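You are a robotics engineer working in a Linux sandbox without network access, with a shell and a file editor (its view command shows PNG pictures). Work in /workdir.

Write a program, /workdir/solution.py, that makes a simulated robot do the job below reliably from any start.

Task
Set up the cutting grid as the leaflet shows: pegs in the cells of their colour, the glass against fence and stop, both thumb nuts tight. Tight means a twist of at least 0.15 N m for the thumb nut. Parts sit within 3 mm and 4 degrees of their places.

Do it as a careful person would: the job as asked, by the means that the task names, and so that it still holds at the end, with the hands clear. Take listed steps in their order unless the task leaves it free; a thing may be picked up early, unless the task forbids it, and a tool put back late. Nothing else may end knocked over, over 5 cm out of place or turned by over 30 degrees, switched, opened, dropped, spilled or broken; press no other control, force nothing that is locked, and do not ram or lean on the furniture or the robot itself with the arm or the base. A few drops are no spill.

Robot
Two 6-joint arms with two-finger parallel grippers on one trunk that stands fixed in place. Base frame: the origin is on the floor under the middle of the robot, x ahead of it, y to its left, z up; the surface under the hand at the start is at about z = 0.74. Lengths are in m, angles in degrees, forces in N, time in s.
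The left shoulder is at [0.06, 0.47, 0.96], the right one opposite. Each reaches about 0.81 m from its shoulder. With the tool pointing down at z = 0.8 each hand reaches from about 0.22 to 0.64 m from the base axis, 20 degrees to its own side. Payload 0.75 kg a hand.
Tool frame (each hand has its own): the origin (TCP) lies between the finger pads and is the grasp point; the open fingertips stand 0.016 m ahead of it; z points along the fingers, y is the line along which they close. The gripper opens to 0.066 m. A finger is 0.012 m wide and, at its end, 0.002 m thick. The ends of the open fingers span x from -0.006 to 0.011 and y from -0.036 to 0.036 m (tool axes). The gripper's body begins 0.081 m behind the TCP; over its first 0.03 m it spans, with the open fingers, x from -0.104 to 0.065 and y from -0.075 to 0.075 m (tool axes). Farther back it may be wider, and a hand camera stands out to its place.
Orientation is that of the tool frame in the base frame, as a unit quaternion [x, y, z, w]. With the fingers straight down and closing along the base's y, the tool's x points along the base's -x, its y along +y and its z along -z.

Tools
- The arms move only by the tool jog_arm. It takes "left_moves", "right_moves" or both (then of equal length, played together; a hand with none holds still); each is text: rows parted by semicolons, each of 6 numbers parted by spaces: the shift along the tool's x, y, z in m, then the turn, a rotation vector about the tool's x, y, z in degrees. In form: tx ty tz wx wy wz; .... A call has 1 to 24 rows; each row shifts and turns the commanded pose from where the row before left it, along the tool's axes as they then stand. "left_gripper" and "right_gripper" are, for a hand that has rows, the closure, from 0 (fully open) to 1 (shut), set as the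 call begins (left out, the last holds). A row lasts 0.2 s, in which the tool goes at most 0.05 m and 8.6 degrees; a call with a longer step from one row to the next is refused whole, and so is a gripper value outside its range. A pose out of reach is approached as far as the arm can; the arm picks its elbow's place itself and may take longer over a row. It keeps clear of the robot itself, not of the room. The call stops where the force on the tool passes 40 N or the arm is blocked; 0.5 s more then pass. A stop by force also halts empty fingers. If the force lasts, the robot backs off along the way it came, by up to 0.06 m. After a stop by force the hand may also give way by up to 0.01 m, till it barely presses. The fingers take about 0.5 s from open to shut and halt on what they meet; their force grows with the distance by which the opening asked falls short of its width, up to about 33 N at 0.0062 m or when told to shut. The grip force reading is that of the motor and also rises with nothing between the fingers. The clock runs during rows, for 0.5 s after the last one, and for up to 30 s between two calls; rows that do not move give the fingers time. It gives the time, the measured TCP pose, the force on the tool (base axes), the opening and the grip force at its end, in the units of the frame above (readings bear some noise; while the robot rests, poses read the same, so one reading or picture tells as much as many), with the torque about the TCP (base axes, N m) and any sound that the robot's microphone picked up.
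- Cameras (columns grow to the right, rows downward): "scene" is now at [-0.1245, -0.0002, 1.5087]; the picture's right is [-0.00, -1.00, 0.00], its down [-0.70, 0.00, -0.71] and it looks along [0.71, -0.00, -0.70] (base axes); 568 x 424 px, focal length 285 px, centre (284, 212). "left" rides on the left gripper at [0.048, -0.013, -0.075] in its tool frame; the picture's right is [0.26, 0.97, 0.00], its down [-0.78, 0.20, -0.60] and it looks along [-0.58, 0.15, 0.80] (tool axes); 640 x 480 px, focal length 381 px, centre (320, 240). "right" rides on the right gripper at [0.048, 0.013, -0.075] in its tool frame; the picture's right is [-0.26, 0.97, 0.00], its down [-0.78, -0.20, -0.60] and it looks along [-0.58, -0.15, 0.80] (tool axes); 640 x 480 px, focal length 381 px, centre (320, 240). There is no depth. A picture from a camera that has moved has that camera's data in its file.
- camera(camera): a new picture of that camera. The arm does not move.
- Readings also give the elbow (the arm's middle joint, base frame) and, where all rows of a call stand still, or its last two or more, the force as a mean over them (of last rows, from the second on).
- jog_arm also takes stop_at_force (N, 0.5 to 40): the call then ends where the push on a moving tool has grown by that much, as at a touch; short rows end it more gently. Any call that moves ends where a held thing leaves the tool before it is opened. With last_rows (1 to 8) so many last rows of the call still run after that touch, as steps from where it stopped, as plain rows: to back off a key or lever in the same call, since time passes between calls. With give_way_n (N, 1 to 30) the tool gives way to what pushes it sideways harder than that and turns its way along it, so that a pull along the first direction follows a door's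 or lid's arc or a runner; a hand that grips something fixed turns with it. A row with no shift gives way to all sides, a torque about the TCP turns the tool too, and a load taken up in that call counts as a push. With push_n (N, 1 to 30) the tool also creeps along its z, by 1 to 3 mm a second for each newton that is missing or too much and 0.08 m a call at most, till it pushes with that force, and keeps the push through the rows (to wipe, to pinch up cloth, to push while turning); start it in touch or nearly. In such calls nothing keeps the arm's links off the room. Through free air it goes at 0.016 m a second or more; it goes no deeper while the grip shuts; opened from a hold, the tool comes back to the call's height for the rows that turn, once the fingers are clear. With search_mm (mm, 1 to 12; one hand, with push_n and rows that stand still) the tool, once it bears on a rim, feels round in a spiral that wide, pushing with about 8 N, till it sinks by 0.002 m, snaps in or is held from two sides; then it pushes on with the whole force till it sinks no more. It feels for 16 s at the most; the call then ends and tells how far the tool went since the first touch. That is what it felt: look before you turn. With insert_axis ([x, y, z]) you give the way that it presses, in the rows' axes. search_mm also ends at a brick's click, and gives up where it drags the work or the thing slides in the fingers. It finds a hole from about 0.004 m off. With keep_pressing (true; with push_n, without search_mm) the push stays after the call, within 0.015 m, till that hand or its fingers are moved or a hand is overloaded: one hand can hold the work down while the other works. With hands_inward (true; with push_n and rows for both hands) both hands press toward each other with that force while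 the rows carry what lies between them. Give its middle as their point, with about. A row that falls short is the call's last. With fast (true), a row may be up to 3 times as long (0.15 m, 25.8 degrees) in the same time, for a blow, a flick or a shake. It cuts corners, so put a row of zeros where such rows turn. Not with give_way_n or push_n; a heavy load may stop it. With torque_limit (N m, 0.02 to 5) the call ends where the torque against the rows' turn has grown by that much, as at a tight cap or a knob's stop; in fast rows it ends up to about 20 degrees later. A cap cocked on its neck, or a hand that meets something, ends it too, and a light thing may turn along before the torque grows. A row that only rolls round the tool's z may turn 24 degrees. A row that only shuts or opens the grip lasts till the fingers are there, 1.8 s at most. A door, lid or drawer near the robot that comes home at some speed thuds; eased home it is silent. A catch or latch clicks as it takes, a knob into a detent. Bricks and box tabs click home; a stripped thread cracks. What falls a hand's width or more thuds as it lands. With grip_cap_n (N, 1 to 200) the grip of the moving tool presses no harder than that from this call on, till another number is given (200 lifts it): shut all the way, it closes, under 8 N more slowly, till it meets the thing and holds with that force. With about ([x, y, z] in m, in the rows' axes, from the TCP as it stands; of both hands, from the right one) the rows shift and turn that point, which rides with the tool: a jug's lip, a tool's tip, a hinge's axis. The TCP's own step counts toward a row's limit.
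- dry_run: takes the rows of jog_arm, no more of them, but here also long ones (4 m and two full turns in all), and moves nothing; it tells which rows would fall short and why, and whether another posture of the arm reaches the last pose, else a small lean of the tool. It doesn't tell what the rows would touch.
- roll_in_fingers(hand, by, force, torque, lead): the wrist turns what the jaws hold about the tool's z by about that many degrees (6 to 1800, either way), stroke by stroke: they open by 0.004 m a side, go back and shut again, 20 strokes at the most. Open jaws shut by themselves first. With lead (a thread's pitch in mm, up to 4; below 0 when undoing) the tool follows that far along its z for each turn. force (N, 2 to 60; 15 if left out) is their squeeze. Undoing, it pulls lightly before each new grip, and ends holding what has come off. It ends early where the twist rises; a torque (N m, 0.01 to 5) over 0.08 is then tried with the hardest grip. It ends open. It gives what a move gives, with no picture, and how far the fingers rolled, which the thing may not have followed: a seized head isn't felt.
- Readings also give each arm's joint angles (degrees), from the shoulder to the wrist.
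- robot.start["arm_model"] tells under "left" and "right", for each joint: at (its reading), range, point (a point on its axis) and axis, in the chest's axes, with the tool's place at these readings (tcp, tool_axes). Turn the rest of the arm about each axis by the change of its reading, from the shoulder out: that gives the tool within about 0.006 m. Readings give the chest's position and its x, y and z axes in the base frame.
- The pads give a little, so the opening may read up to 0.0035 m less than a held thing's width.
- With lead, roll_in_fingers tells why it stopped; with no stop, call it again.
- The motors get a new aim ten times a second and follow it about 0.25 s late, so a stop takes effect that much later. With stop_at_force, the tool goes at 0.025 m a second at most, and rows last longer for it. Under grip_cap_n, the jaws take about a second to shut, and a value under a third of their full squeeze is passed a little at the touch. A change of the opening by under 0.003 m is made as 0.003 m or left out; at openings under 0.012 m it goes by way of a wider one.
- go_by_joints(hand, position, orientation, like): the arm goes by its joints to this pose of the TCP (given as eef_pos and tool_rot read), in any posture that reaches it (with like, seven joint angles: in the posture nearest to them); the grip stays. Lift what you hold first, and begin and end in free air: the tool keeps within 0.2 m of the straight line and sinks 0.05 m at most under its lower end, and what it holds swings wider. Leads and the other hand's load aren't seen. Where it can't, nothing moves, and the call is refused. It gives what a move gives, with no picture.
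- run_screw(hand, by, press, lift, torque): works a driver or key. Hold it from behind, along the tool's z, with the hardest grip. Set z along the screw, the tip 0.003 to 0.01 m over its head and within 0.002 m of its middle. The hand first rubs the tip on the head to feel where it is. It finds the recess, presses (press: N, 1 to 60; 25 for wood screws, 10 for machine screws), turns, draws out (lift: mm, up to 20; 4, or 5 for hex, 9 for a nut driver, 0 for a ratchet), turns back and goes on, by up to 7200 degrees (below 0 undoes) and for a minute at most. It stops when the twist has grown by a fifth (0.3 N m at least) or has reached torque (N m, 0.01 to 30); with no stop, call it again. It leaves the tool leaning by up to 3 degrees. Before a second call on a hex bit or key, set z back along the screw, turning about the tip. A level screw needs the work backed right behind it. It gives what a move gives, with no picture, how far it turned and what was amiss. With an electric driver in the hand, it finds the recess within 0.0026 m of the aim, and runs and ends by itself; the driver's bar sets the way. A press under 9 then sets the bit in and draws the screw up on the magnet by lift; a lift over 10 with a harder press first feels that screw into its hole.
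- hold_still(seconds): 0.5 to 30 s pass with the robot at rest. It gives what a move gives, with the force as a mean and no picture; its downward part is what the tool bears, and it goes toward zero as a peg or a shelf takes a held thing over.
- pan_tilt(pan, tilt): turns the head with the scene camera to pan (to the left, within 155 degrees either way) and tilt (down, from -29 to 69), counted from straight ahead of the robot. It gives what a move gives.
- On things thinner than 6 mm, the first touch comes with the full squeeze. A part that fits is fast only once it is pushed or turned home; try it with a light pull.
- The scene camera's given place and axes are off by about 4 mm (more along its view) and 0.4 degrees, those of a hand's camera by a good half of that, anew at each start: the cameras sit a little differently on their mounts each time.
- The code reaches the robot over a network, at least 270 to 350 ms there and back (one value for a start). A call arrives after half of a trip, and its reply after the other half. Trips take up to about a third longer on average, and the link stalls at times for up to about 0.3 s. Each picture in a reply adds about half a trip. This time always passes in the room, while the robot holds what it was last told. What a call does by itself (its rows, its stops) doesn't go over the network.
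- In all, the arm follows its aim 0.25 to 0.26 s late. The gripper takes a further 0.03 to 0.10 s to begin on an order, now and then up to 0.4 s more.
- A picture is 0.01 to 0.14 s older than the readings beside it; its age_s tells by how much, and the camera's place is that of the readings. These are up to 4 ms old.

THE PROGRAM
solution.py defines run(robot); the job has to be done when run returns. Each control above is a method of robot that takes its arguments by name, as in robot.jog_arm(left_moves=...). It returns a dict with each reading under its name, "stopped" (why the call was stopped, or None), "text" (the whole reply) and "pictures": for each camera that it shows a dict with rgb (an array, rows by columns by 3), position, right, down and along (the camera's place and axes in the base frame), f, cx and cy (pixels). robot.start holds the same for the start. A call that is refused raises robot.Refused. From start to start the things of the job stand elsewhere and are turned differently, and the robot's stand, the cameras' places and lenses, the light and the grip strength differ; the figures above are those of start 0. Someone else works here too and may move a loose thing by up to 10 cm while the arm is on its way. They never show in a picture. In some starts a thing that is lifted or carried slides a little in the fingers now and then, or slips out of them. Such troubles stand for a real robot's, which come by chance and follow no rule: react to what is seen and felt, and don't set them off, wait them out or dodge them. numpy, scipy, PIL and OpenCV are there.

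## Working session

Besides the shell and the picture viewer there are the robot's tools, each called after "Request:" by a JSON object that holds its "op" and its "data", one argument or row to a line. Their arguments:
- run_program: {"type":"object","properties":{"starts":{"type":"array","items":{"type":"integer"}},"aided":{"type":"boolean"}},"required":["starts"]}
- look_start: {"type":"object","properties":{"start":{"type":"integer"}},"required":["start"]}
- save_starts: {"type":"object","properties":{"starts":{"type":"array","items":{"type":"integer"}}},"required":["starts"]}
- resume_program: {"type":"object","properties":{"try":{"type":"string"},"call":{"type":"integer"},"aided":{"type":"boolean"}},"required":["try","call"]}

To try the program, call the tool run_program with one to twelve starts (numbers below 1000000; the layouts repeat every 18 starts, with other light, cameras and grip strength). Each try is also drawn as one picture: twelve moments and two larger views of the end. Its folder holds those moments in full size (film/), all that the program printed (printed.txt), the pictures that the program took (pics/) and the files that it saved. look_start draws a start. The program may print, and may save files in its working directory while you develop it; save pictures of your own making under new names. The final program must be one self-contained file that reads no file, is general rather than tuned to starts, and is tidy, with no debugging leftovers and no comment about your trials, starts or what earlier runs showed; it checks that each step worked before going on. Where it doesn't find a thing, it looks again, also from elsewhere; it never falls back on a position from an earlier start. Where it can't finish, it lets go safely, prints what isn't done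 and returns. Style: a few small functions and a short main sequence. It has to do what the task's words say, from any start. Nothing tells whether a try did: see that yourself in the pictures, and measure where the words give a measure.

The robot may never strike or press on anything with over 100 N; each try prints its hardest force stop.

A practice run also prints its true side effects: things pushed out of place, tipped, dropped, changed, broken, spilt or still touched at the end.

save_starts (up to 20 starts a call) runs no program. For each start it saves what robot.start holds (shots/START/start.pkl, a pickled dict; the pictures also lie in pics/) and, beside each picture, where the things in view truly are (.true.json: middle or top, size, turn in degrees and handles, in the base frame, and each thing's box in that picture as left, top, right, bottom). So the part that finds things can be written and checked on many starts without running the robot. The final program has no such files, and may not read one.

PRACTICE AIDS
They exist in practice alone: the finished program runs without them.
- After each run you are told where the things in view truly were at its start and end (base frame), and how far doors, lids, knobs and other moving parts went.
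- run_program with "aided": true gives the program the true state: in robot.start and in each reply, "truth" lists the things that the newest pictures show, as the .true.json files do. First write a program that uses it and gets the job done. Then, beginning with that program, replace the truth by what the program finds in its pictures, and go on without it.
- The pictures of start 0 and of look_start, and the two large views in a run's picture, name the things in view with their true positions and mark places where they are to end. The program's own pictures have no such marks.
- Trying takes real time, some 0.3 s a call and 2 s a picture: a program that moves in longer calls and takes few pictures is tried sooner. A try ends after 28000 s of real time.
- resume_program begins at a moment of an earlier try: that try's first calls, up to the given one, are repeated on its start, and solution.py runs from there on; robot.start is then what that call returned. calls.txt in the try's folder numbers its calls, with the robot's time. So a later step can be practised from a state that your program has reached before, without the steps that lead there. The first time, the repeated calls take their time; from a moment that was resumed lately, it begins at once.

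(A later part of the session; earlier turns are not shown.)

```bash
cd /workdir/dev; cat src/i_fit.py src/j_scene.py
```

```text
# ---------------------------------------------------------------- fitting parts

PLACES = {"stop": flat(-0.117, 0, -0.01, 90 * DEG), "fence": flat(-0.081, -0.045, -0.01),
          "foot 1": flat(0, 0.081, -0.01), "foot 2": flat(0, -0.081, -0.01),
          "glass": flat(-0.023, -0.011, 0), "bar": flat(0, 0, 0.004, 90 * DEG),
          "nut 1": flat(0, 0.081, 0.018), "nut 2": flat(0, -0.081, 0.018)}
ENTRY = {"stop": 0.01, "fence": 0.01, "foot": 0.01, "bar": 0.013, "nut": 0.007}   # first touch above the place
TIGHT = 0.19                                             # 0.15 N m and the wrist's own friction


def kind_of(name):
    return name.split()[0]


def watch(bench, held, target, near=True):
    """Measure part and grid in one picture; the part's x, y and yaw off its target, in grid axes."""
    view = held.look()
    follow_grid(bench, view, [place(held.pose, solid) for solid in held.shape.solids], near)
    miss = gap(inverse(bench.grid) @ held.pose, target)
    log('  miss', miss / UNITS, held.arm.force); draw(view, [(held.shape, held.pose), (held.shape, bench.grid @ target, (255, 255, 0))], 'watch_' + held.kind, bench.grid)  #DEV
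    return miss[[0, 1, 5]]


def approach(bench, held, target):
    """Carry the part to some millimetres above its target."""
    rise(held.arm)
    held.arm.go(held.tool_for(bench.grid @ target, max(TRAVEL - held.tool_for(bench.grid @ target)[2, 3], 0.05)), within=1)
    held.arm.go(held.tool_for(bench.grid @ target, 0.035))
    watch(bench, held, target, near=False)
    lower(held.arm, held.tool_for(bench.grid @ target), (0.018, 0.007))
    watch(bench, held, target)


def steer(bench, held, target):
    """Bring the part to just above its target."""
    approach(bench, held, target)
    lower(held.arm, held.tool_for(bench.grid @ target), (0.004, 0.003))
    for _ in range(3):
        miss = watch(bench, held, target)
        if norm(miss[:2]) + abs(miss[2]) * held.shape.size[0] / 2 < 0.6 * MM:
            break
        held.arm.trim(held.tool_for(bench.grid @ target, 0.002))


def insert(bench, held, target):
    """Lower pegs or holes into their mates, circling as long as they bear on the rim."""
    arm = held.arm
    steer(bench, held, target @ flat(0, 0, ENTRY[held.kind]))
    level, force = held.tool_for(bench.grid @ target)[2, 3], gentle_force(arm)
    for radius in np.array([1, 2, 3, 4, 5, 6]) * MM:
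        press(arm, level - 0.002, force)
        if arm.pose[2, 3] < level + 0.002:
            return let_go(arm)
        arm.circle(radius - MM, radius + MM, radius / 0.25)
        log('   circled', gap(inverse(bench.grid @ target) @ held.pose, np.eye(4)) / UNITS, arm.force)  #DEV
    raise Trouble(f"the {held.kind} does not go in")


def glass_gap(x, y, yaw):
    """Widest gap at the stop or along the fence, for a glass that far off its place."""
    return max(x, y - 0.085 * yaw, y - 0.008 * yaw)


def lay_glass(bench, held, target):
    """Lower the glass clear of fence and stop, swing it against both and set it down."""
    arm, clear = held.arm, 0.004
    tips = max(-place(inverse(held.hold), [(HEEL, 0, TIP), (TOE, 0, TIP)])[:, 2].min(), 0)
    swing = nudge(np.array([0, 0, 0, 1, -1, 0]) * clear / (arm.links[2] + TIP))[:3, :3]
    approach(bench, held, frame(target[:3, 3] + (clear, clear, tips + 0.002), swing @ target[:3, :3]))
    for push, height in ((0, 4.5), (1, 3), (1.5, 2), (2, 2), (2, 2)):
        arm.trim(held.tool_for(bench.grid @ shifted(target, np.array([-push, -push, height]) * MM + tips * UP)))
        if glass_gap(*watch(bench, held, target)) < 0 and height < 4:
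            break
    press(arm, held.tool_for(bench.grid @ target, tips + 0.0005)[2, 3], gentle_force(arm) - 1.5)
    watch(bench, held, target)  #DEV
    let_go(arm, 0.008)


def regrip(arm, angle):
    """Take the nut anew with the wrist turned back to this angle."""
    arm.grip(0.036, rows=3)
    arm.roll(angle)
    arm.grip(0)
    if arm.width < 0.022:
        raise Trouble("the nut got out of the fingers")


def tighten(arm, angle):
    """Twist on from this wrist angle; whether the nut resists with the torque that is asked for."""
    regrip(arm, angle)
    twists = []
    for _ in range(3):
        arm.roll(arm.aim[5] + 4 * DEG)
        twists.append(arm.twist)
    log('  twists', twists, arm.width, (arm.aim - arm.q)[5] / DEG)  #DEV
    return np.mean(sorted(twists)[1:]) > TIGHT


def start_nut(bench, held, target):
    """Set the nut on its stud and give it half a turn."""
    arm = held.arm
    target = target @ flat(0, 0, ENTRY["nut"], arm.joints(held.tool_for(bench.grid @ target))[5] + 60 * DEG)
    steer(bench, held, target)
    entry, force = held.tool_for(bench.grid @ target)[2, 3], gentle_force(arm)
    free = arm.forward(arm.aim)[2, 3] - arm.pose[2, 3]
    for radius in (1 * MM, 2.5 * MM):
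        press(arm, entry - 0.003, force)
        log('  on stud', (arm.pose[2, 3] - entry) / MM, arm.force)  #DEV
        if radius < 2 * MM or arm.pose[2, 3] > entry - 1.2 * MM:
            arm.circle(radius - MM, radius + MM, 0)
        arm.roll(arm.aim[5] + 90 * DEG, step=10 * DEG)
    log('  started', (arm.pose[2, 3] - entry) / MM, arm.force, arm.width)  #DEV
    if arm.pose[2, 3] > entry:
        raise Trouble("the nut does not go on its stud")
    arm.held = None
    arm.sink(arm.forward(arm.aim)[2, 3] - free - entry + 0.003)


def screw(bench, held, target):
    """Start the nut, run it down stroke by stroke and tighten it."""
    arm = held.arm
    start_nut(bench, held, target)
    end = arm.aim[5]
    for _ in range(16):
        regrip(arm, end - 240 * DEG)
        ran = arm.roll(end, step=10.1 * DEG, torque_limit=0.13)
        log('  stroke', ran, round((arm.q[5] - end) / DEG + 240), gap(held.pose, bench.grid @ target)[:3] / MM, arm.width, arm.twist)  #DEV
        if not ran:
            angle = arm.q[5] - 40 * DEG
            if [tighten(arm, angle) for _ in range(3)].count(True) >= 2:
                return let_go(arm)
    raise Trouble("the nut does not get tight")


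def check(bench, arm, name):
    """Look whether the part that was let go sits in its place."""
    kind, target = kind_of(name), PLACES[name]
    bench.seated.append(name)
    try:
        view = measure_grid(bench, arm, target[:3, 3] + (1e-6, 0, 0), TRAVEL + 0.02)
    finally:
        bench.seated.remove(name)
    if kind == "nut":
        hole, depth = find_hole(view, bench.grid @ target)
        log('  CHECK nut', depth, (place(inverse(bench.grid @ target), hole)) / MM)  #DEV
        return
    if kind == "bar":
        pose, share = refine(view, SHAPES[kind], bench.grid @ target, np.array([30, 30, 0.05, 0.05, 0.05, 300]) * UNITS)
        log('  CHECK bar', share, gap(inverse(bench.grid) @ pose, target) / UNITS); draw(view, [(SHAPES[kind], pose)], 'check')  #DEV
        return
    miss = gap(inverse(bench.grid) @ locate(view, kind, [bench.grid @ target], 0.008, 3 * DEG), target)[[0, 1, 5]]
    log('  CHECK', name, miss / [MM, MM, DEG])  #DEV
    if glass_gap(*miss) > 1.3 * MM if kind == "glass" else norm(miss[:2]) > 2.5 * MM:
        raise Trouble(f"the {kind} does not sit right")


# ---------------------------------------------------------------- the table as the head sees it

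GRID = Shape("grey", [box(*2 * GRID_HALF / MM, -16, 0)], rounding=0)
REST = TABLE + 0.018                                     # where the glass lies at first
SPACING = 0.005
MAP = np.array([[(x, y, TABLE) for y in np.arange(-0.65, 0.65, SPACING)] for x in np.arange(0.15, 0.85, SPACING)])
BODY = np.array([(x, y, -0.081) for x in (-0.104, -0.02, 0.065) for y in (-0.085, 0, 0.085)])


def grow(mask, pixels):
    return cv2.dilate(mask, np.ones((2 * pixels + 1,) * 2))


def on_grid(grid, point):
    return bool((np.abs(place(inverse(grid), point)[:2]) < GRID_HALF).all())


def find_grid(view):
    """The grid by its outline, turned as its coloured cells say."""
    like, shifts = 1 - view.like("table"), lattice(0.36, 0.012)
    pose, contrast = search(view, GRID, like, [flat(0.44, 0, DECK, yaw * DEG) for yaw in range(0, 180, 6)],
                            shifts[np.abs(shifts[:, 0]) < 0.18], 0.014)
    if contrast < 0.6:
        raise Trouble("the grid is not in sight")
    pose, _ = search(view, GRID, like, [pose @ flat(0, 0, 0, yaw * DEG) for yaw in range(-4, 5)],
                     lattice(0.012, 0.002), 0.004)

    def unlikeness(grid):
        return sum(view.sample(view.unlike[colour], place(grid, cell(*ij) + lattice(0.008, 0.004))).min()
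                   for colour in ("red", "yellow") for ij in MARKED[colour])

    return min(pose, pose @ flat(0, 0, 0, np.pi), key=unlikeness)


def likeness(view, kind):
    """Map of how much each pixel of the head's picture looks like this kind of part."""
    if kind == "nut":
        dark = -cv2.morphologyEx(view.light, cv2.MORPH_CLOSE, np.ones((3, 3)))
        return np.clip(4 * dark - 1.3, 0, 1) * np.clip(view.like("grey") + view.like("table"), 0, 1)
    if kind == "bar":
        return view.like("grey") * np.clip(4 * cv2.morphologyEx(view.light, cv2.MORPH_OPEN, np.ones((3, 3))) + 0.8, 0, 1)
    return view.like(SHAPES[kind].colour)


def find_parts(view, kind, allowed, grid):
    """Poses of the parts of this kind among the allowed pixels, the clearest first."""
    shape, like, found = SHAPES[kind], likeness(view, kind) * allowed, []
    _, _, stats, centres = cv2.connectedComponentsWithStats(np.uint8(like > 0.5))
    for area, uv in zip(stats[1:, cv2.CC_STAT_AREA], centres[1:, None]):
        height = DECK if on_grid(grid, view.ground(uv, DECK)[0]) else REST if kind == "glass" else TABLE
        guess = flat(*view.ground(uv, height + 0.7 * shape.size[2])[0, :2], height)
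        if 0.25 < area / view.cover([place(guess, solid) for solid in shape.solids]).sum() < 3:
            poses = [guess @ flat(0, 0, 0, yaw * DEG) for yaw in range(0, 1 if kind == "nut" else 180, 6)]
            pose, contrast = search(view, shape, like, poses, lattice(0.012, 0.002), 0.003)
            found += [(contrast + (height != DECK), pose)] * int(contrast > 0.5)
    log('  scene', kind, [(p[:2, 3].round(3), round(float(c), 2)) for c, p in found])  #DEV
    return [pose for _, pose in sorted(found, key=lambda f: -f[0])]


class Bench:
    """What is known of the table: the grid, the parts seated on it, the loose ones and the free room."""

    def __init__(self, robot):
        self.robot, self.arms = robot, [Arm(robot, side) for side in ("left", "right")]
        self.grid, self.seated, self.loose = None, [], []
        self.bias = np.zeros(3)

    def solids(self):
        return [place(self.grid @ PLACES[name], solid) for name in self.seated for solid in SHAPES[kind_of(name)].solids]

    def nearest(self, pose):
        return min(self.arms, key=lambda arm: norm(pose[:3, 3] - arm.shoulder))

    def view(self):
        for arm in self.arms:
            park(arm)
        reply = self.robot.camera(camera="scene")
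        picture = reply["pictures"]["scene"]
        import dbg; dbg.report(reply)  #DEV
        return View(picture, shifted(camera_pose(picture), self.bias), white_level(picture))

    def calibrate(self):
        """Calibrate the arms on the grid, and the head's camera on what they measured."""
        seen = find_grid(self.view())
        self.grid = calibrate(self.arms, seen)
        self.bias += self.grid[:3, 3] - seen[:3, 3]

    def survey(self):
        view = self.view()
        seen = find_grid(view)
        log('  survey', (gap(seen, self.grid) / UNITS)[[0, 1, 5]])  #DEV
        if norm(place(seen, GRID.solids[0]) - place(self.grid, GRID.solids[0])).max() > 0.018:
            self.grid = seen
        grid, seated = view.cover([place(self.grid, GRID.solids[0])]), view.cover(self.solids())
        marks = view.cover([place(self.grid, cell(*ij) + lattice(0.01, 0.02)) for cells in MARKED.values() for ij in cells])
        other = cv2.morphologyEx(np.uint8(view.like("table") < 0.5), cv2.MORPH_CLOSE, np.ones((3, 3)))
        disk = cv2.getStructuringElement(cv2.MORPH_ELLIPSE, (int(view.focal * 0.075) | 1,) * 2)
        large = cv2.morphologyEx(other, cv2.MORPH_OPEN, disk)
        allowed = (grow(large, 1) <= grid) & (marks + grow(seated, 1) == 0)
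        missing = [kind_of(name) for name in PLACES if name not in self.seated]
        self.loose = [(kind, pose) for kind in SHAPES if kind in missing
                      for pose in find_parts(view, kind, allowed, self.grid)[:missing.count(kind)]]
        parts = view.cover([place(pose, solid) for kind, pose in self.loose if kind != "glass" for solid in SHAPES[kind].solids])
        self.map_table(view, other, large, grow(grid | seated, 3), grow(parts, 3))
        draw(view, [(SHAPES[k], p) for k, p in self.loose] + [(GRID, self.grid)], 'survey')  #DEV

    def map_table(self, view, other, large, grid, parts):
        """Map the table's near edge, the room around each spot, what is in the way and how high the leaflet leans."""
        other, large, grid, parts = (pick(mask, view.pixels(MAP), 0) > 0 for mask in (other, large, grid, parts))
        self.edge = MAP[np.argmax((~other).mean(1) > 0.3), 0, 0]
        beyond = MAP[..., 0] > self.edge + 0.025
        self.room = cv2.distanceTransform(np.uint8(~(other | grid | parts)), cv2.DIST_L2, 5) * SPACING
        fixed = cv2.morphologyEx(np.uint8(other & beyond & ~grid & ~parts), cv2.MORPH_OPEN, np.ones((2, 2)))
        self.fixed = MAP[cv2.morphologyEx(fixed, cv2.MORPH_GRADIENT, np.ones((2, 2))) > 0]
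        self.heights = TABLE + 1.4 * SPACING * np.cumsum(grow(np.uint8(large & beyond & ~grid), 2), 0)

    def headroom(self, tool):
        """How far the gripper's body stays above the leaflet."""
        points = place(tool, BODY)
        index = (points[:, :2] - MAP[0, 0, :2]) / SPACING
        return np.min(points[:, 2] - pick(self.heights, index[:, ::-1]))
```

```bash
cd /workdir/dev; cat src/k_plan.py; cat devtools.py dbg.py; cat ../solution.py
```

```text
# ---------------------------------------------------------------- planning

FARTHEST = 0.56                                          # an arm that reaches farther is too straight for fine work
LEAN = {"stop": 10, "fence": 10, "foot": 10, "glass": 30, "bar": 20, "nut": 0}   # most pitch for fitting, degrees


def strain(arm, points, margin=0.0):
    """How far these points lie outside the range in which the arm does fine work."""
    nearest = NEAREST + 0.006 + place(arm.forward(arm.joints(flat(0.26, 0, 0.8) @ DOWN) + arm.offsets), (0, 0, -0.1))[0] - 0.26
    return (np.maximum(norm((points - arm.shoulder)[..., :2]) - FARTHEST + margin, 0)
            + np.maximum(nearest + margin - points[..., 0], 0))


def choose_job(bench, names):
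    """The hardest of these places, with the part and the arm that suit it best."""
    def effort(name, pose, arm):
        there, here = (norm((p[:3, 3] - arm.shoulder)[:2]) for p in (bench.grid @ PLACES[name], pose))
        return there + 0.1 * here + 5 * max(here - FARTHEST, 0) * (arm is not bench.nearest(pose))

    jobs = [min(options, key=lambda job: effort(*job)) for name in names
            if (options := [(name, pose, arm) for kind, pose in bench.loose if kind == kind_of(name) for arm in bench.arms])]
    if not jobs:
        raise Trouble(f"the {kind_of(names[0])} is not in sight")
    return max(jobs, key=lambda job: effort(*job))


def in_the_way(grid, shift, points):
    """For each point: whether the sliding grid would come too close to it."""
    local = place(inverse(grid), points - np.linspace(0, 1, 9)[:, None, None] * shift)
    distance = (np.abs(local[..., :2]) - GRID_HALF).max(-1)
    return distance.min(0) < np.minimum(distance[0], 0.025) - 0.003


def plan_slide(bench, name, part, arm):
    """The shift that brings this place, and the next ones if it can, within reach; and the parts in its way."""
    shifts = lattice(0.24, 0.008)
    others = [(kind, pose) for kind, pose in bench.loose if pose is not part]
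    costs = 0.1 * norm(shifts) + 5 * strain(arm, (bench.grid @ PLACES[name])[:3, 3] + shifts, 0.015)
    for k, later in enumerate(n for n in PLACES if n != name and n not in bench.seated):
        arms = [bench.nearest(pose) for kind, pose in others if kind == kind_of(later)] or bench.arms
        strains = np.min([strain(a, (bench.grid @ PLACES[later])[:3, 3] + shifts, 0.01) for a in arms], 0)
        costs += 1.5 * 0.7**k * np.minimum(strains, 0.02)
    overhang = bench.edge - 0.015 - place(bench.grid, GRID.solids[0])[:, 0].min()
    good = (strain(arm, (bench.grid @ PLACES[name])[:3, 3] + shifts, 0.004) == 0) & (shifts[:, 0] > min(overhang, -MM))
    movable = [(kind, pose) for kind, pose in bench.loose if kind != "glass" and not on_grid(bench.grid, pose[:3, 3])]
    plans = []
    for cost, shift in zip(costs[good], shifts[good]):
        if not in_the_way(bench.grid, shift, bench.fixed).any():
            blocking = [(kind, pose) for kind, pose in movable
                        if in_the_way(bench.grid, shift, place(pose, SHAPES[kind].points[::8])).any()]
            plans.append((cost + 0.05 * len(blocking), shift, blocking))
    if not plans:
        raise Trouble("there is no room to slide the grid within reach")
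    return min(plans, key=lambda plan: plan[0])[1:]


def choose_walls(bench, shift):
    """The arm and the free cell by which the grid slides most easily."""
    parts = [(kind_of(name), bench.grid @ PLACES[name]) for name in bench.seated] + bench.loose
    taken = np.concatenate([place(pose, SHAPES[kind].points) for kind, pose in parts])[:, :2]
    grasps = [wall_grasp(i, j, turn * DEG) for i in range(1, COLUMNS - 1) for j in range(1, ROWS - 1)
              if norm(taken - place(bench.grid, cell(i, j))[:2]).min() > 0.036 for turn in range(0, 360, 90)]

    def comfort(option):
        arm, tool = option[0], bench.grid @ option[1]
        return min(arm.ease(tool), arm.ease(shifted(tool, shift)), 20 * DEG) - 0.5 * norm(option[1][:2, 3])

    return max(itertools.product(bench.arms, grasps), key=comfort)


def grasps_of(kind):
    """Ways to take a part, each with what speaks against it and the turns of its place that it fits."""
    turns = {"nut": range(0, 360, 30), "foot": range(0, 360, 90), "stop": range(0, 360, 90)}.get(kind, (0, 180))
    offsets = {"fence": (-14, -30), "glass": (-10, 10, -25, 25, -40, 40), "bar": (0, -20, 20, -40, 40)}.get(kind, (0,))
    for turn, pitch, offset in itertools.product(turns, range(-30, 50, 10), offsets):
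        along = offset * MM * np.cos(turn * DEG)
        fits = abs(pitch) <= LEAN[kind] and (kind == "nut" or turn % 180 == 0)
        flips = [0] if kind == "nut" else [0 if along > 0 else np.pi] if kind == "glass" else [0, np.pi]
        yield grasp_pose(kind, turn * DEG, pitch * DEG, along), abs(pitch) / 10 + (offset / 25)**2, flips * fits


def choose_grasp(bench, arm, kind, pose, target=None):
    """The best grasp, and the target as it suits that grasp; None if the part has to be set down nearer first."""
    def awkwardness(tool):
        q = arm.joints(tool)
        return (max(45 - q[2] / DEG, 0)**2 / 60 + 100 * max(0.04 - bench.headroom(tool), 0) + 0.2 * abs(q[5])
                + (1000 * (0.1 - arm.ease(tool)) if arm.ease(tool) < 0 else 0))

    options = []
    for grasp, cost, flips in grasps_of(kind):
        cost += awkwardness(pose @ grasp)
        options.append((cost + (50 if kind == "glass" else 3), grasp, None))
        for turned in [target @ flat(0, 0, 0, flip) for flip in flips if target is not None]:
            options.append((cost + (kind != "nut") * awkwardness(bench.grid @ turned @ grasp), grasp, turned))
    cost, grasp, target = min(options, key=lambda option: option[0])
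    log('  grasp', round(cost, 1), 'along', round(grasp[0, 3], 3), 'pitch', round(np.arccos(-grasp[2, 2]) / DEG), arm.joints(pose @ grasp) / DEG, None if target is None else arm.joints(bench.grid @ target @ grasp) / DEG, round(bench.headroom(pose @ grasp), 3))  #DEV
    if cost > 50:
        raise Trouble(f"the {kind} is out of reach")
    return grasp, target


def free_spot(bench, held):
    """A clear spot for the part on its arm's side of the table, where the grid will not come."""
    arm, spots = held.arm, MAP[::2, ::2][bench.room[::2, ::2] > norm(held.shape.size[:2]) / 2 + 0.03]
    for spot in sorted(spots, key=lambda p: norm(p[:2] - (0.42, arm.sign * 0.42))):
        pose = flat(*spot, arm.bearing(spot) - yaw_of(inverse(held.hold) @ DOWN))
        if arm.ease(held.tool_for(pose)) > 3 * DEG and strain(arm, spot, 0.02) == 0:
            return pose
    raise Trouble(f"there is no room to put the {held.kind} down")


# ---------------------------------------------------------------- the job

STAGES = (["stop", "fence"], ["foot 1", "foot 2"], ["glass"], ["bar"], ["nut 1", "nut 2"])


def fetch(bench, arm, kind, pose, target=None):
    """Look at a part from above and pick it up; also the target as it suits the grasp."""
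    rise(arm)
    arm.go(viewpoint(arm, pose[:3, 3]), within=1)
    sunk = [shifted(pose, -0.01 * UP)] * (on_grid(bench.grid, pose[:3, 3]) and kind in ("stop", "fence", "foot"))
    pose = locate(arm.look(), kind, [pose] + sunk, 0.03, (30 if kind in ("stop", "foot") else 15) * DEG)
    grasp, target = choose_grasp(bench, arm, kind, pose, target)
    return pick_up(arm, kind, pose, grasp), target


def put_aside(bench, held):
    set_down(held, held.origin if held.kind == "glass" else free_spot(bench, held))


def bring_grid(bench, name, part, arm):
    """Slide the grid so that the arm reaches this place, or first clear a part out of its way."""
    shift, blocking = plan_slide(bench, name, part, arm)
    log('===== slide', shift, 'from', bench.grid[:2, 3].round(3), 'blocking', [k for k, _ in blocking])  #DEV
    if blocking:
        kind, pose = blocking[0]
        put_aside(bench, fetch(bench, bench.nearest(pose), kind, pose)[0])
    else:
        slide_grid(bench, *choose_walls(bench, shift), shift)


def advance(bench, names):
    """Look at the table and take one step toward filling these places."""
    bench.survey()
    for arm in bench.arms:
        if arm.held:
            return put_aside(bench, arm.held)
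    name, part, arm = choose_job(bench, names)
    log('===== job', name, arm.side, part[:2, 3].round(3), (bench.grid @ PLACES[name])[:2, 3].round(3))  #DEV
    if strain(arm, (bench.grid @ PLACES[name])[:3, 3]) > 0:
        return bring_grid(bench, name, part, arm)
    measure_grid(bench, arm)
    held, target = fetch(bench, arm, kind_of(name), part, PLACES[name])
    if target is None:
        return put_aside(bench, held)
    {"glass": lay_glass, "nut": screw}.get(held.kind, insert)(bench, held, target)
    check(bench, arm, name)
    bench.seated.append(name)


def persist(bench, step, done):
    """Repeat a step until it is done, freeing the hands after each trouble."""
    troubles = 0
    for _ in range(20):
        if done() or troubles > 5:
            break
        try:
            step()
        except Trouble as trouble:
            print("Trouble:", trouble)
            log('TROUBLE', trouble)  #DEV
            troubles += 1
            for arm in bench.arms:
                if not arm.parked and not (arm.held and arm.width > 0.008):
                    let_go(arm)
    return done()


def run(robot):
    bench = Bench(robot)
    robot.pan_tilt(pan=0, tilt=52)
    going = persist(bench, bench.calibrate, lambda: bench.grid is not None)
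    for stage in STAGES:
        import dbg; dbg.save(bench, stage)  #DEV
        going = going and persist(bench, lambda: advance(bench, [name for name in stage if name not in bench.seated]),
                                  lambda: set(stage) <= set(bench.seated))
    for arm in bench.arms:
        park(arm)
    bench.view()  #DEV
    left = [name for name in PLACES if name not in bench.seated]
    print("Not done: " + ", ".join(left) if left else "The cutting grid is set up.")
import numpy as np,cv2
from PIL import Image
np.set_printoptions(suppress=True,linewidth=200,precision=2)
N=[0]; ON=[True]
def log(*a):
    if ON[0]: print(*a,file=open('log.txt','a'))
def draw(v,items,name=None,grid=None):
    if not ON[0]: return
    import main
    im=np.clip(v.rgb*1.4,0,255).astype(np.uint8); im[v.hidden>0]//=2; im[v.hidden>0,2]+=40
    def dots(uv,c):
        for p in uv[(np.abs(uv)<2000).all(1)]: cv2.circle(im,tuple(np.int32(p*16)),12,c,-1,cv2.LINE_AA,4)
    if grid is not None: P=main.place(grid,main.WALLS); dots(v.pixels(P[v.sees(P)]),(255,0,255))
    for shape,pose,*c in items:
        dots(shape.edges(v,pose)[1],c[0] if c else (0,255,255))
    if name:
        N[0]+=1; Image.fromarray(im).save('d%03d_%s.jpg'%(N[0],name),quality=90); log('      [d%03d]'%N[0])
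    return im
"""dev helpers: keep every view, draw fits"""
import sys,pickle,os; sys.path.insert(0,'/workdir/dev')
import main
from main import *
from PIL import Image
np.set_printoptions(suppress=True,linewidth=200,precision=2)
U=np.array([MM]*3+[DEG]*3)
NAME={'squaring fence':'fence','glass stop':'stop','bar foot':'foot','long teal glass strip':'glass','guide bar':'bar','thumb nut':'nut','waffle cutting grid':'grid','strip rest':'rest','cutting grid leaflet':'leaflet'}
def tpose(t):
    k=NAME[t['name']]
    return k,flat(*t['centre'][:2],t['foot_top_z'][k=='grid'],(t['yaw']+(90 if k in('stop','bar') else 0))*DEG)
N=[0]
def draw(v,items,name=None,grid=None):
    im=np.clip(v.rgb*1.4,0,255).astype(np.uint8); im[v.hidden>0]//=2; im[v.hidden>0,2]+=40
    def dots(uv,c):
        for p in uv[(np.abs(uv)<2000).all(1)]: cv2.circle(im,tuple(np.int32(p*16)),12,c,-1,cv2.LINE_AA,4)
    if grid is not None: P=place(grid,WALLS); dots(v.pixels(P[v.sees(P)]),(255,0,255))
    for shape,pose,*c in items:
        pts,n,r,rim=shape.edges(v,pose); dots(v.pixels(place(pose,pts)),c[0] if c else (0,255,255))
    if name:
        N[0]+=1; Image.fromarray(im).save('d%03d_%s.jpg'%(N[0],name),quality=90)
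    return im
def savecal(arms,grid,path): pickle.dump(([(a.offsets,a.mount,a.play) for a in arms],grid),open(path,'wb'))
def loadcal(arms,path):
    c,grid=pickle.load(open(path,'rb'))
    for a,x in zip(arms,c): a.offsets,a.mount,a.play=x
    return grid
from devtools import log
LAST=[None]
def report(reply):
    if 'truth' not in reply: return
    TT=[t for t in reply['truth'] if t['name'] in NAME]; T=[tpose(t) for t in TT]; g=[p for k,p in T if k=='grid']
    if not g: return
    out=[]
    for (k,p),t in zip(T,TT):
        r=inverse(g[0])@p
        if k=='grid': out.append('grid(%.0f %.0f %.0f)'%(p[0,3]/MM,p[1,3]/MM,yaw_of(p)/DEG))
        elif k not in('leaflet',) and (abs(r[:2,3])<GRID_HALF).all(): out.append('%s[%.0f %.0f %.0f %.0f]'%(k,*r[:3,3]/MM,wrap(yaw_of(r),np.pi/2)/DEG))
        if t['tilt']>2 and k!='leaflet': out.append('TILT %s %s at %s'%(k,t['tilt'],t['centre']))
    log('TRUTH',*out)
def save(bench,stage):
    r=bench.robot; bench.robot=None
    for a in bench.arms: a.robot=None
    pickle.dump(bench,open('%s.pkl'%stage[0].split()[0],'wb')); bench.robot=r
    for a in bench.arms: a.robot=r
    log('SAVED',stage,'t',r.hold_still(seconds=.5)['t'])
def load(robot,name):
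    s=pickle.load(open(name,'rb')); s.robot=robot
    for a in s.arms: a.robot=robot
    return s
import sys; sys.path.insert(0,'/workdir/dev')
from dbg import *
import devtools
def trial(b,held,target,variant):
    arm=held.arm
    devtools.ON[0]=False
    steer(b,held,target@flat(0,0,ENTRY[held.kind]))
    level,force=held.tool_for(b.grid@target)[2,3],gentle_force(arm); out=[]
    z=lambda:round((arm.pose[2,3]-level)/MM,1)
    out.append(z())
    if variant=='A': arm.circle(1*MM,2.5*MM,1*DEG,arm.pose[2,3]-level-ENTRY[held.kind]+.004); out.append(('s',z()))
    for r in (2.5,4,5.5,7,8.5,10):
        press(arm,level-.002,force); out.append(z())
        if arm.pose[2,3]<level+.002: break
        arm.circle((r-1)*MM,(r+1)*MM,(.6+.25*r)*DEG,.001); out.append(('c',z()))
    devtools.ON[0]=True
    rise(arm); v=arm.look()
    log(variant,*[str(o).replace('np.float64','') for o in out],'row',round(held.far_end(v,held.row,8)-held.row,1))
    held.row=held.far_end(v,held.row,8)
def run(robot):
    b=load(robot,'/workdir/runs/044_start22/bar.pkl'); b.survey()
    name,part,arm=choose_job(b,['bar'])
    for k in range(3):
        held,target=fetch(b,arm,'bar',part,PLACES['bar'])
        for v in 'ABAB' if k%2 else 'BABA':
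            try: trial(b,held,target,v)
            except Trouble as e: devtools.ON[0]=True; log('T',e)
            measure_grid(b,arm) if 0 else None
        b.survey(); put_aside(b,held); b.survey(); name,part,arm=choose_job(b,['bar']); measure_grid(b,arm)
```

```bash
cd /workdir; grep -h 'gripped' runs/04*/log.txt | cut -c1-150 | tail -60; ls runs/044_start22 | head -150 | tr '\n' ' '; cat dev/ls_ dev/lg dev/cn dev/show.py
```

```text
  gripped glass 0.0493 [ 0.   -1.62  0.    0.63  0.   -0.34] row 0.23803402630390855
  gripped bar 0.0238 [ 0.   -1.55  0.    0.48 -0.   -0.22] row 2.3264072185264704
  gripped bar 0.0238 [ 0.   -0.3   0.    0.15 -0.   -0.16] row 2.650198639229038
  gripped bar 0.0238 [ 0.   -2.03  0.    0.52  0.    0.  ] row 2.407039843503011
  gripped nut 0.027 [ 0.  -0.2  0.   0.   0.   0. ] row -0.2054530693589489
  gripped nut 0.027 [0.  0.6 0.  0.  0.  0. ] row 4.118411201851231
  gripped stop 0.017 [ 0.   -1.12  0.    0.05 -0.   -0.18] row 1.6024180113079731
  gripped fence 0.017 [ 0.   -0.94  0.   -0.13 -0.    0.38] row -0.20435243808521786
  gripped foot 0.021 [ 0.   -0.02  0.   -0.06  0.   -0.08] row 1.5602841132307903
  gripped foot 0.021 [ 0.   -0.1   0.   -0.4   0.   -0.12] row 0.5108330283539475
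  gripped glass 0.0492 [ 0.    1.04  0.   -0.24 -0.   -0.05] row 1.75368702261684
  gripped bar 0.0238 [ 0.    0.64  0.   -0.07 -0.    0.03] row nan
  gripped bar 0.0238 [ 0.   -0.58  0.   -0.15  0.   -0.  ] row 0.6438215393563236
  gripped bar 0.0238 [ 0.   -0.42  0.   -0.29  0.    0.16] row 1.065006551797707
  gripped bar 0.0238 [ 0.   -0.86  0.    0.24 -0.   -0.11] row 1.2464585478807737
  gripped nut 0.027 [ 0.   -0.15  0.    0.    0.    0.  ] row 5.070977932903859
  gripped nut 0.0265 [ 0.   -0.11  0.    0.    0.    0.  ] row 0.7076112824754157
  gripped bar 0.0238 [ 0.    2.34  0.   -0.29  0.    0.06] row nan
  gripped bar 0.0238 [0.   0.45 0.   0.16 0.   0.18] row 1.6538906853506046
  gripped bar 0.0238 [ 0.   -0.3   0.    0.07  0.    0.26] row 2.177248563118272
bar.pkl calls.txt d001_survey.jpg d002_grid.jpg d003_survey.jpg d004_grid.jpg d005_loc_stop.jpg d006_loc_stop.jpg d007_grip_stop.jpg d008_watch_stop.jpg d009_watch_stop.jpg d010_watch_stop.jpg d011_watch_stop.jpg d012_watch_stop.jpg d013_grid.jpg d014_loc_stop.jpg d015_survey.jpg d016_grid.jpg d017_loc_fence.jpg d018_loc_fence.jpg d019_grip_fence.jpg d020_watch_fence.jpg d021_watch_fence.jpg d022_watch_fence.jpg d023_watch_fence.jpg d024_watch_fence.jpg d025_grid.jpg d026_loc_fence.jpg d027_survey.jpg d028_grid.jpg d029_loc_foot.jpg d030_loc_foot.jpg d031_grip_foot.jpg d032_watch_foot.jpg d033_watch_foot.jpg d034_watch_foot.jpg d035_watch_foot.jpg d036_grid.jpg d037_loc_foot.jpg d038_survey.jpg d039_grid.jpg d040_survey.jpg d041_grid.jpg d042_loc_foot.jpg d043_loc_foot.jpg d044_grip_foot.jpg d045_watch_foot.jpg d046_watch_foot.jpg d047_watch_foot.jpg d048_watch_foot.jpg d049_watch_foot.jpg d050_grid.jpg d051_loc_foot.jpg d052_survey.jpg d053_grid.jpg d054_loc_glass.jpg d055_loc_glass.jpg d056_grip_glass.jpg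 d057_watch_glass.jpg d058_watch_glass.jpg d059_watch_glass.jpg d060_watch_glass.jpg d061_watch_glass.jpg d062_grid.jpg d063_loc_glass.jpg d064_survey.jpg d065_grid.jpg d066_loc_bar.jpg d067_loc_bar.jpg d068_grip_bar.jpg d069_watch_bar.jpg d070_watch_bar.jpg d071_watch_bar.jpg d072_watch_bar.jpg d073_watch_bar.jpg d074_survey.jpg d075_survey.jpg d076_grid.jpg d077_loc_bar.jpg d078_loc_bar.jpg d079_grip_bar.jpg d080_watch_bar.jpg d081_watch_bar.jpg d082_watch_bar.jpg d083_survey.jpg d084_survey.jpg d085_grid.jpg d086_loc_bar.jpg d087_loc_bar.jpg d088_grip_bar.jpg d089_watch_bar.jpg d090_watch_bar.jpg d091_watch_bar.jpg d092_watch_bar.jpg d093_watch_bar.jpg d094_survey.jpg d095_survey.jpg d096_grid.jpg d097_loc_bar.jpg d098_loc_bar.jpg d099_grip_bar.jpg d100_watch_bar.jpg d101_watch_bar.jpg d102_watch_bar.jpg d103_watch_bar.jpg d104_watch_bar.jpg d105_grid.jpg d106_check.jpg d107_survey.jpg d108_grid.jpg d109_loc_nut.jpg d110_loc_nut.jpg d111_grip_nut.jpg d112_watch_nut.jpg d113_watch_nut.jpg d114_watch_nut.jpg d115_watch_nut.jpg d116_watch_nut.jpg d117_grid.jpg d118_survey.jpg d119_grid.jpg d120_loc_nut.jpg d121_loc_nut.jpg d122_grip_nut.jpg d123_watch_nut.jpg d124_watch_nut.jpg d125_watch_nut.jpg d126_watch_nut.jpg d127_watch_nut.jpg d128_grid.jpg film film.png foot.pkl glass.pkl jog.txt log.txt nut.pkl pics printed.txt solution.py stop.pkl #!/bin/bash
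# short log: ls_ RUN [start]
grep -E 'TRUTH|=====|TROUBLE|CHECK|SAVED|  grasp|started|twists|survey' /workdir/runs/$1_start${2:-*}/log.txt | cut -c1-${W:-170}
#!/bin/bash
# lg RUN [start]: print the dev log
grep -v '^      \[d' /workdir/runs/$1_start${2:-*}/log.txt | cut -c1-${W:-180}
#!/usr/bin/env python3
# cn RUN START: call numbers of the saved stages
import sys,glob,re
d=glob.glob('/workdir/runs/%s_start%s'%(sys.argv[1],sys.argv[2] if len(sys.argv)>2 else '*'))[0]
C=[l for l in open(d+'/calls.txt') if 'hold_still' in l]
S=[l.strip() for l in open(d+'/log.txt') if l.startswith('SAVED')]
for c,s in zip(C[-len(S):],S): print(c.strip(),'|',s)
import sys,glob; sys.path.insert(0,'/workdir/dev')
from common import *
d=sorted(glob.glob('/workdir/runs/%s_*'%sys.argv[1]))[-1]; sc=float(sys.argv[2]); ims=[]
for a in sys.argv[3:]:
    for f in sorted(glob.glob(d+'/d%03d_*.jpg'%int(a)) if a.isdigit() else glob.glob(d+'/'+a)):
        im=cv2.resize(np.array(Image.open(f).convert('RGB')),None,fx=sc,fy=sc,interpolation=cv2.INTER_AREA); cv2.putText(im,f.split('/')[-1][:-4],(4,im.shape[0]-6),0,.5,(255,255,0)); ims.append(im)
sheet(ims,min(len(ims),max(1,int(1950/ims[0].shape[1]))),'/workdir/dev/v.png')
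```

```bash
cd /workdir/dev; python show.py 044 1 66 67 68 69; grep -n -A45 "job bar" ../runs/044_start22/log.txt | head -70 | cut -c1-170
```

```text
337:===== job bar right [ 0.53 -0.36] [ 0.34 -0.04]
338-   grid fit 587 587 misfit 0.0 [-0.   0.1 -0.2  0.1  0.1  0. ]
339-      [d065]
340-  locate bar 0.78 0.86 [  7.67 -21.7    0.     0.    -0.    -3.47]
341-      [d066]
342-  grasp 0.5 along 0.0 pitch 0 [10.16 53.44 73.83  0.   52.73 73.63] [56.86 56.75 62.68  0.13 60.57 62.86] 0.102
343-  locate bar 0.8 0.46 [-1.1   2.6   0.   -0.    0.   -0.12]
344-      [d067]
345-   press 0.7 [-2.1 -1.1  3.9]
346-   press -0.1 [ 0.  -0.7  3.1]
347-  at grasp [-0.68  0.33  0.36 -0.11  0.13  0.11] [ 0.  -0.7  3.1]
348-  gripped bar 0.0238 [ 0.    0.64  0.   -0.07 -0.    0.03] row nan
349-      [d068]
350-  in hand bar 0.0238 None
351-  in hand bar 0.0238 None
352-   grid fit 143 143 misfit 0.0 [ 0.6  0.7  0.6  0.  -0.3 -0. ]
353-  miss [ 0.16 -0.33 32.86 -0.16  0.18  0.22] [-2.9 -5.   0.6]
354-      [d069]
355-  in hand bar 0.0238 None
356-   grid fit 97 122 misfit 0.0 [-0.1 -0.2 -0.1 -0.   0.  -0. ]
357-  miss [-1.46  0.29  8.02  0.05  0.17  0.17] [2.8 3.8 1.9]
358-      [d070]
359-  in hand bar 0.0238 None
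360-   grid fit 98 128 misfit 0.0 [-0.2 -0.1 -0.3  0.  -0.  -0. ]
361-  miss [ 0.36 -0.08  3.32  0.13 -0.17 -0.24] [3.  3.7 2.8]
362-      [d071]
363-  in hand bar 0.0238 None
364-   grid fit 86 114 misfit 0.0 [ 0.3  0.1  0.  -0.1 -0.  -0. ]
365-  miss [ 1.2  -0.67  0.42 -0.01 -0.42 -0.15] [-1.3 -3.9  2.4]
366-      [d072]
367-  in hand bar 0.0238 None
368-   grid fit 84 114 misfit 0.0 [-0.2 -0.1  0.2  0.   0.1 -0. ]
369-  miss [ 0.32  0.03 -0.32  0.36 -0.29  0.05] [-1.9 -3.6  3.4]
370-      [d073]
371-   press 13.2 [-1.3 -4.2  5. ]
372-   press 13.3 [-4.4 -6.5  8.1]
373-   circled [-0.65 -2.63 11.15 -0.15  0.54  0.26] [-1.  -1.   6.5]
374-   press 13.1 [-0.2 -2.2 10.8]
375-   circled [-1.37 -3.12 11.01 -0.27  0.65  0.14] [-3.8 -6.6  7.5]
376-   circled [-1.13 -3.32 10.61 -0.15  0.78  0.25] [-1.8 -4.1  8.7]
377-   circled [-0.24 -3.42  9.81 -0.14  0.78  0.24] [ 0.7  1.3 11.6]
378-   circled [-0.75 -1.98  9.15  0.09  0.79  0.24] [-3.9 -5.6  9.9]
379-   circled [-0.95 -1.03  7.91  0.31  0.67  0.35] [-4.2 -7.6  7.4]
380-TROUBLE the bar does not go in
381-TRUTH grid(348 -33 -95) fence[-80 -45 -10 0] stop[-116 -0 -10 0] foot[1 -81 -10 0] foot[-0 81 -10 0] glass[-23 -11 0 0]
382-  survey [-0.73 -1.66  2.1 ]
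--
395:===== job bar right [ 0.4  -0.45] [ 0.34 -0.04]
396-   grid fit 608 608 misfit 0.0 [-0.3 -0.1 -0.5  0.   0.2  0. ]
397-      [d076]
398-  locate bar 0.5 0.68 [-2.04 -2.53  0.   -0.   -0.   -2.95]
399-      [d077]
400-  grasp 0.2 along -0.0 pitch 0 [  3.2   35.16 111.11  -0.    33.73   0.15] [56.87 56.8  62.6   0.13 60.61 62.87] 0.102
401-  locate bar 1.0 0.56 [ 2.31 -0.53  0.   -0.   -0.    0.07]
402-      [d078]
403-   press 0.6 [1.4 0.3 4.7]
404-   press 0.1 [-0.7 -0.2  4.3]
405-  at grasp [-0.69 -0.64  0.59  0.2   0.32  0.  ] [-0.7 -0.2  4.3]
406-  gripped bar 0.0238 [ 0.   -0.58  0.   -0.15  0.   -0.  ] row 0.6438215393563236
407-      [d079]
408-  in hand bar 0.0238 0.54
409-  in hand bar 0.0238 0.53
410-   grid fit 147 147 misfit 0.0 [ 0.4  0.2  0.7 -0.  -0.3  0. ]
411-  miss [-0.01 -1.28 34.3  -0.12  0.07  0.13] [1.  3.4 2.1]
412-      [d080]
413-  in hand bar 0.0238 0.5
414-   grid fit 90 115 misfit 0.0 [-0.2  0.1 -0.2 -0.   0.  -0. ]
415-  miss [ 1.35  0.31  7.32 -0.01 -0.07  0.06] [2.6 3.6 2.9]
416-      [d081]
417-  in hand bar 0.0238 0.54
```

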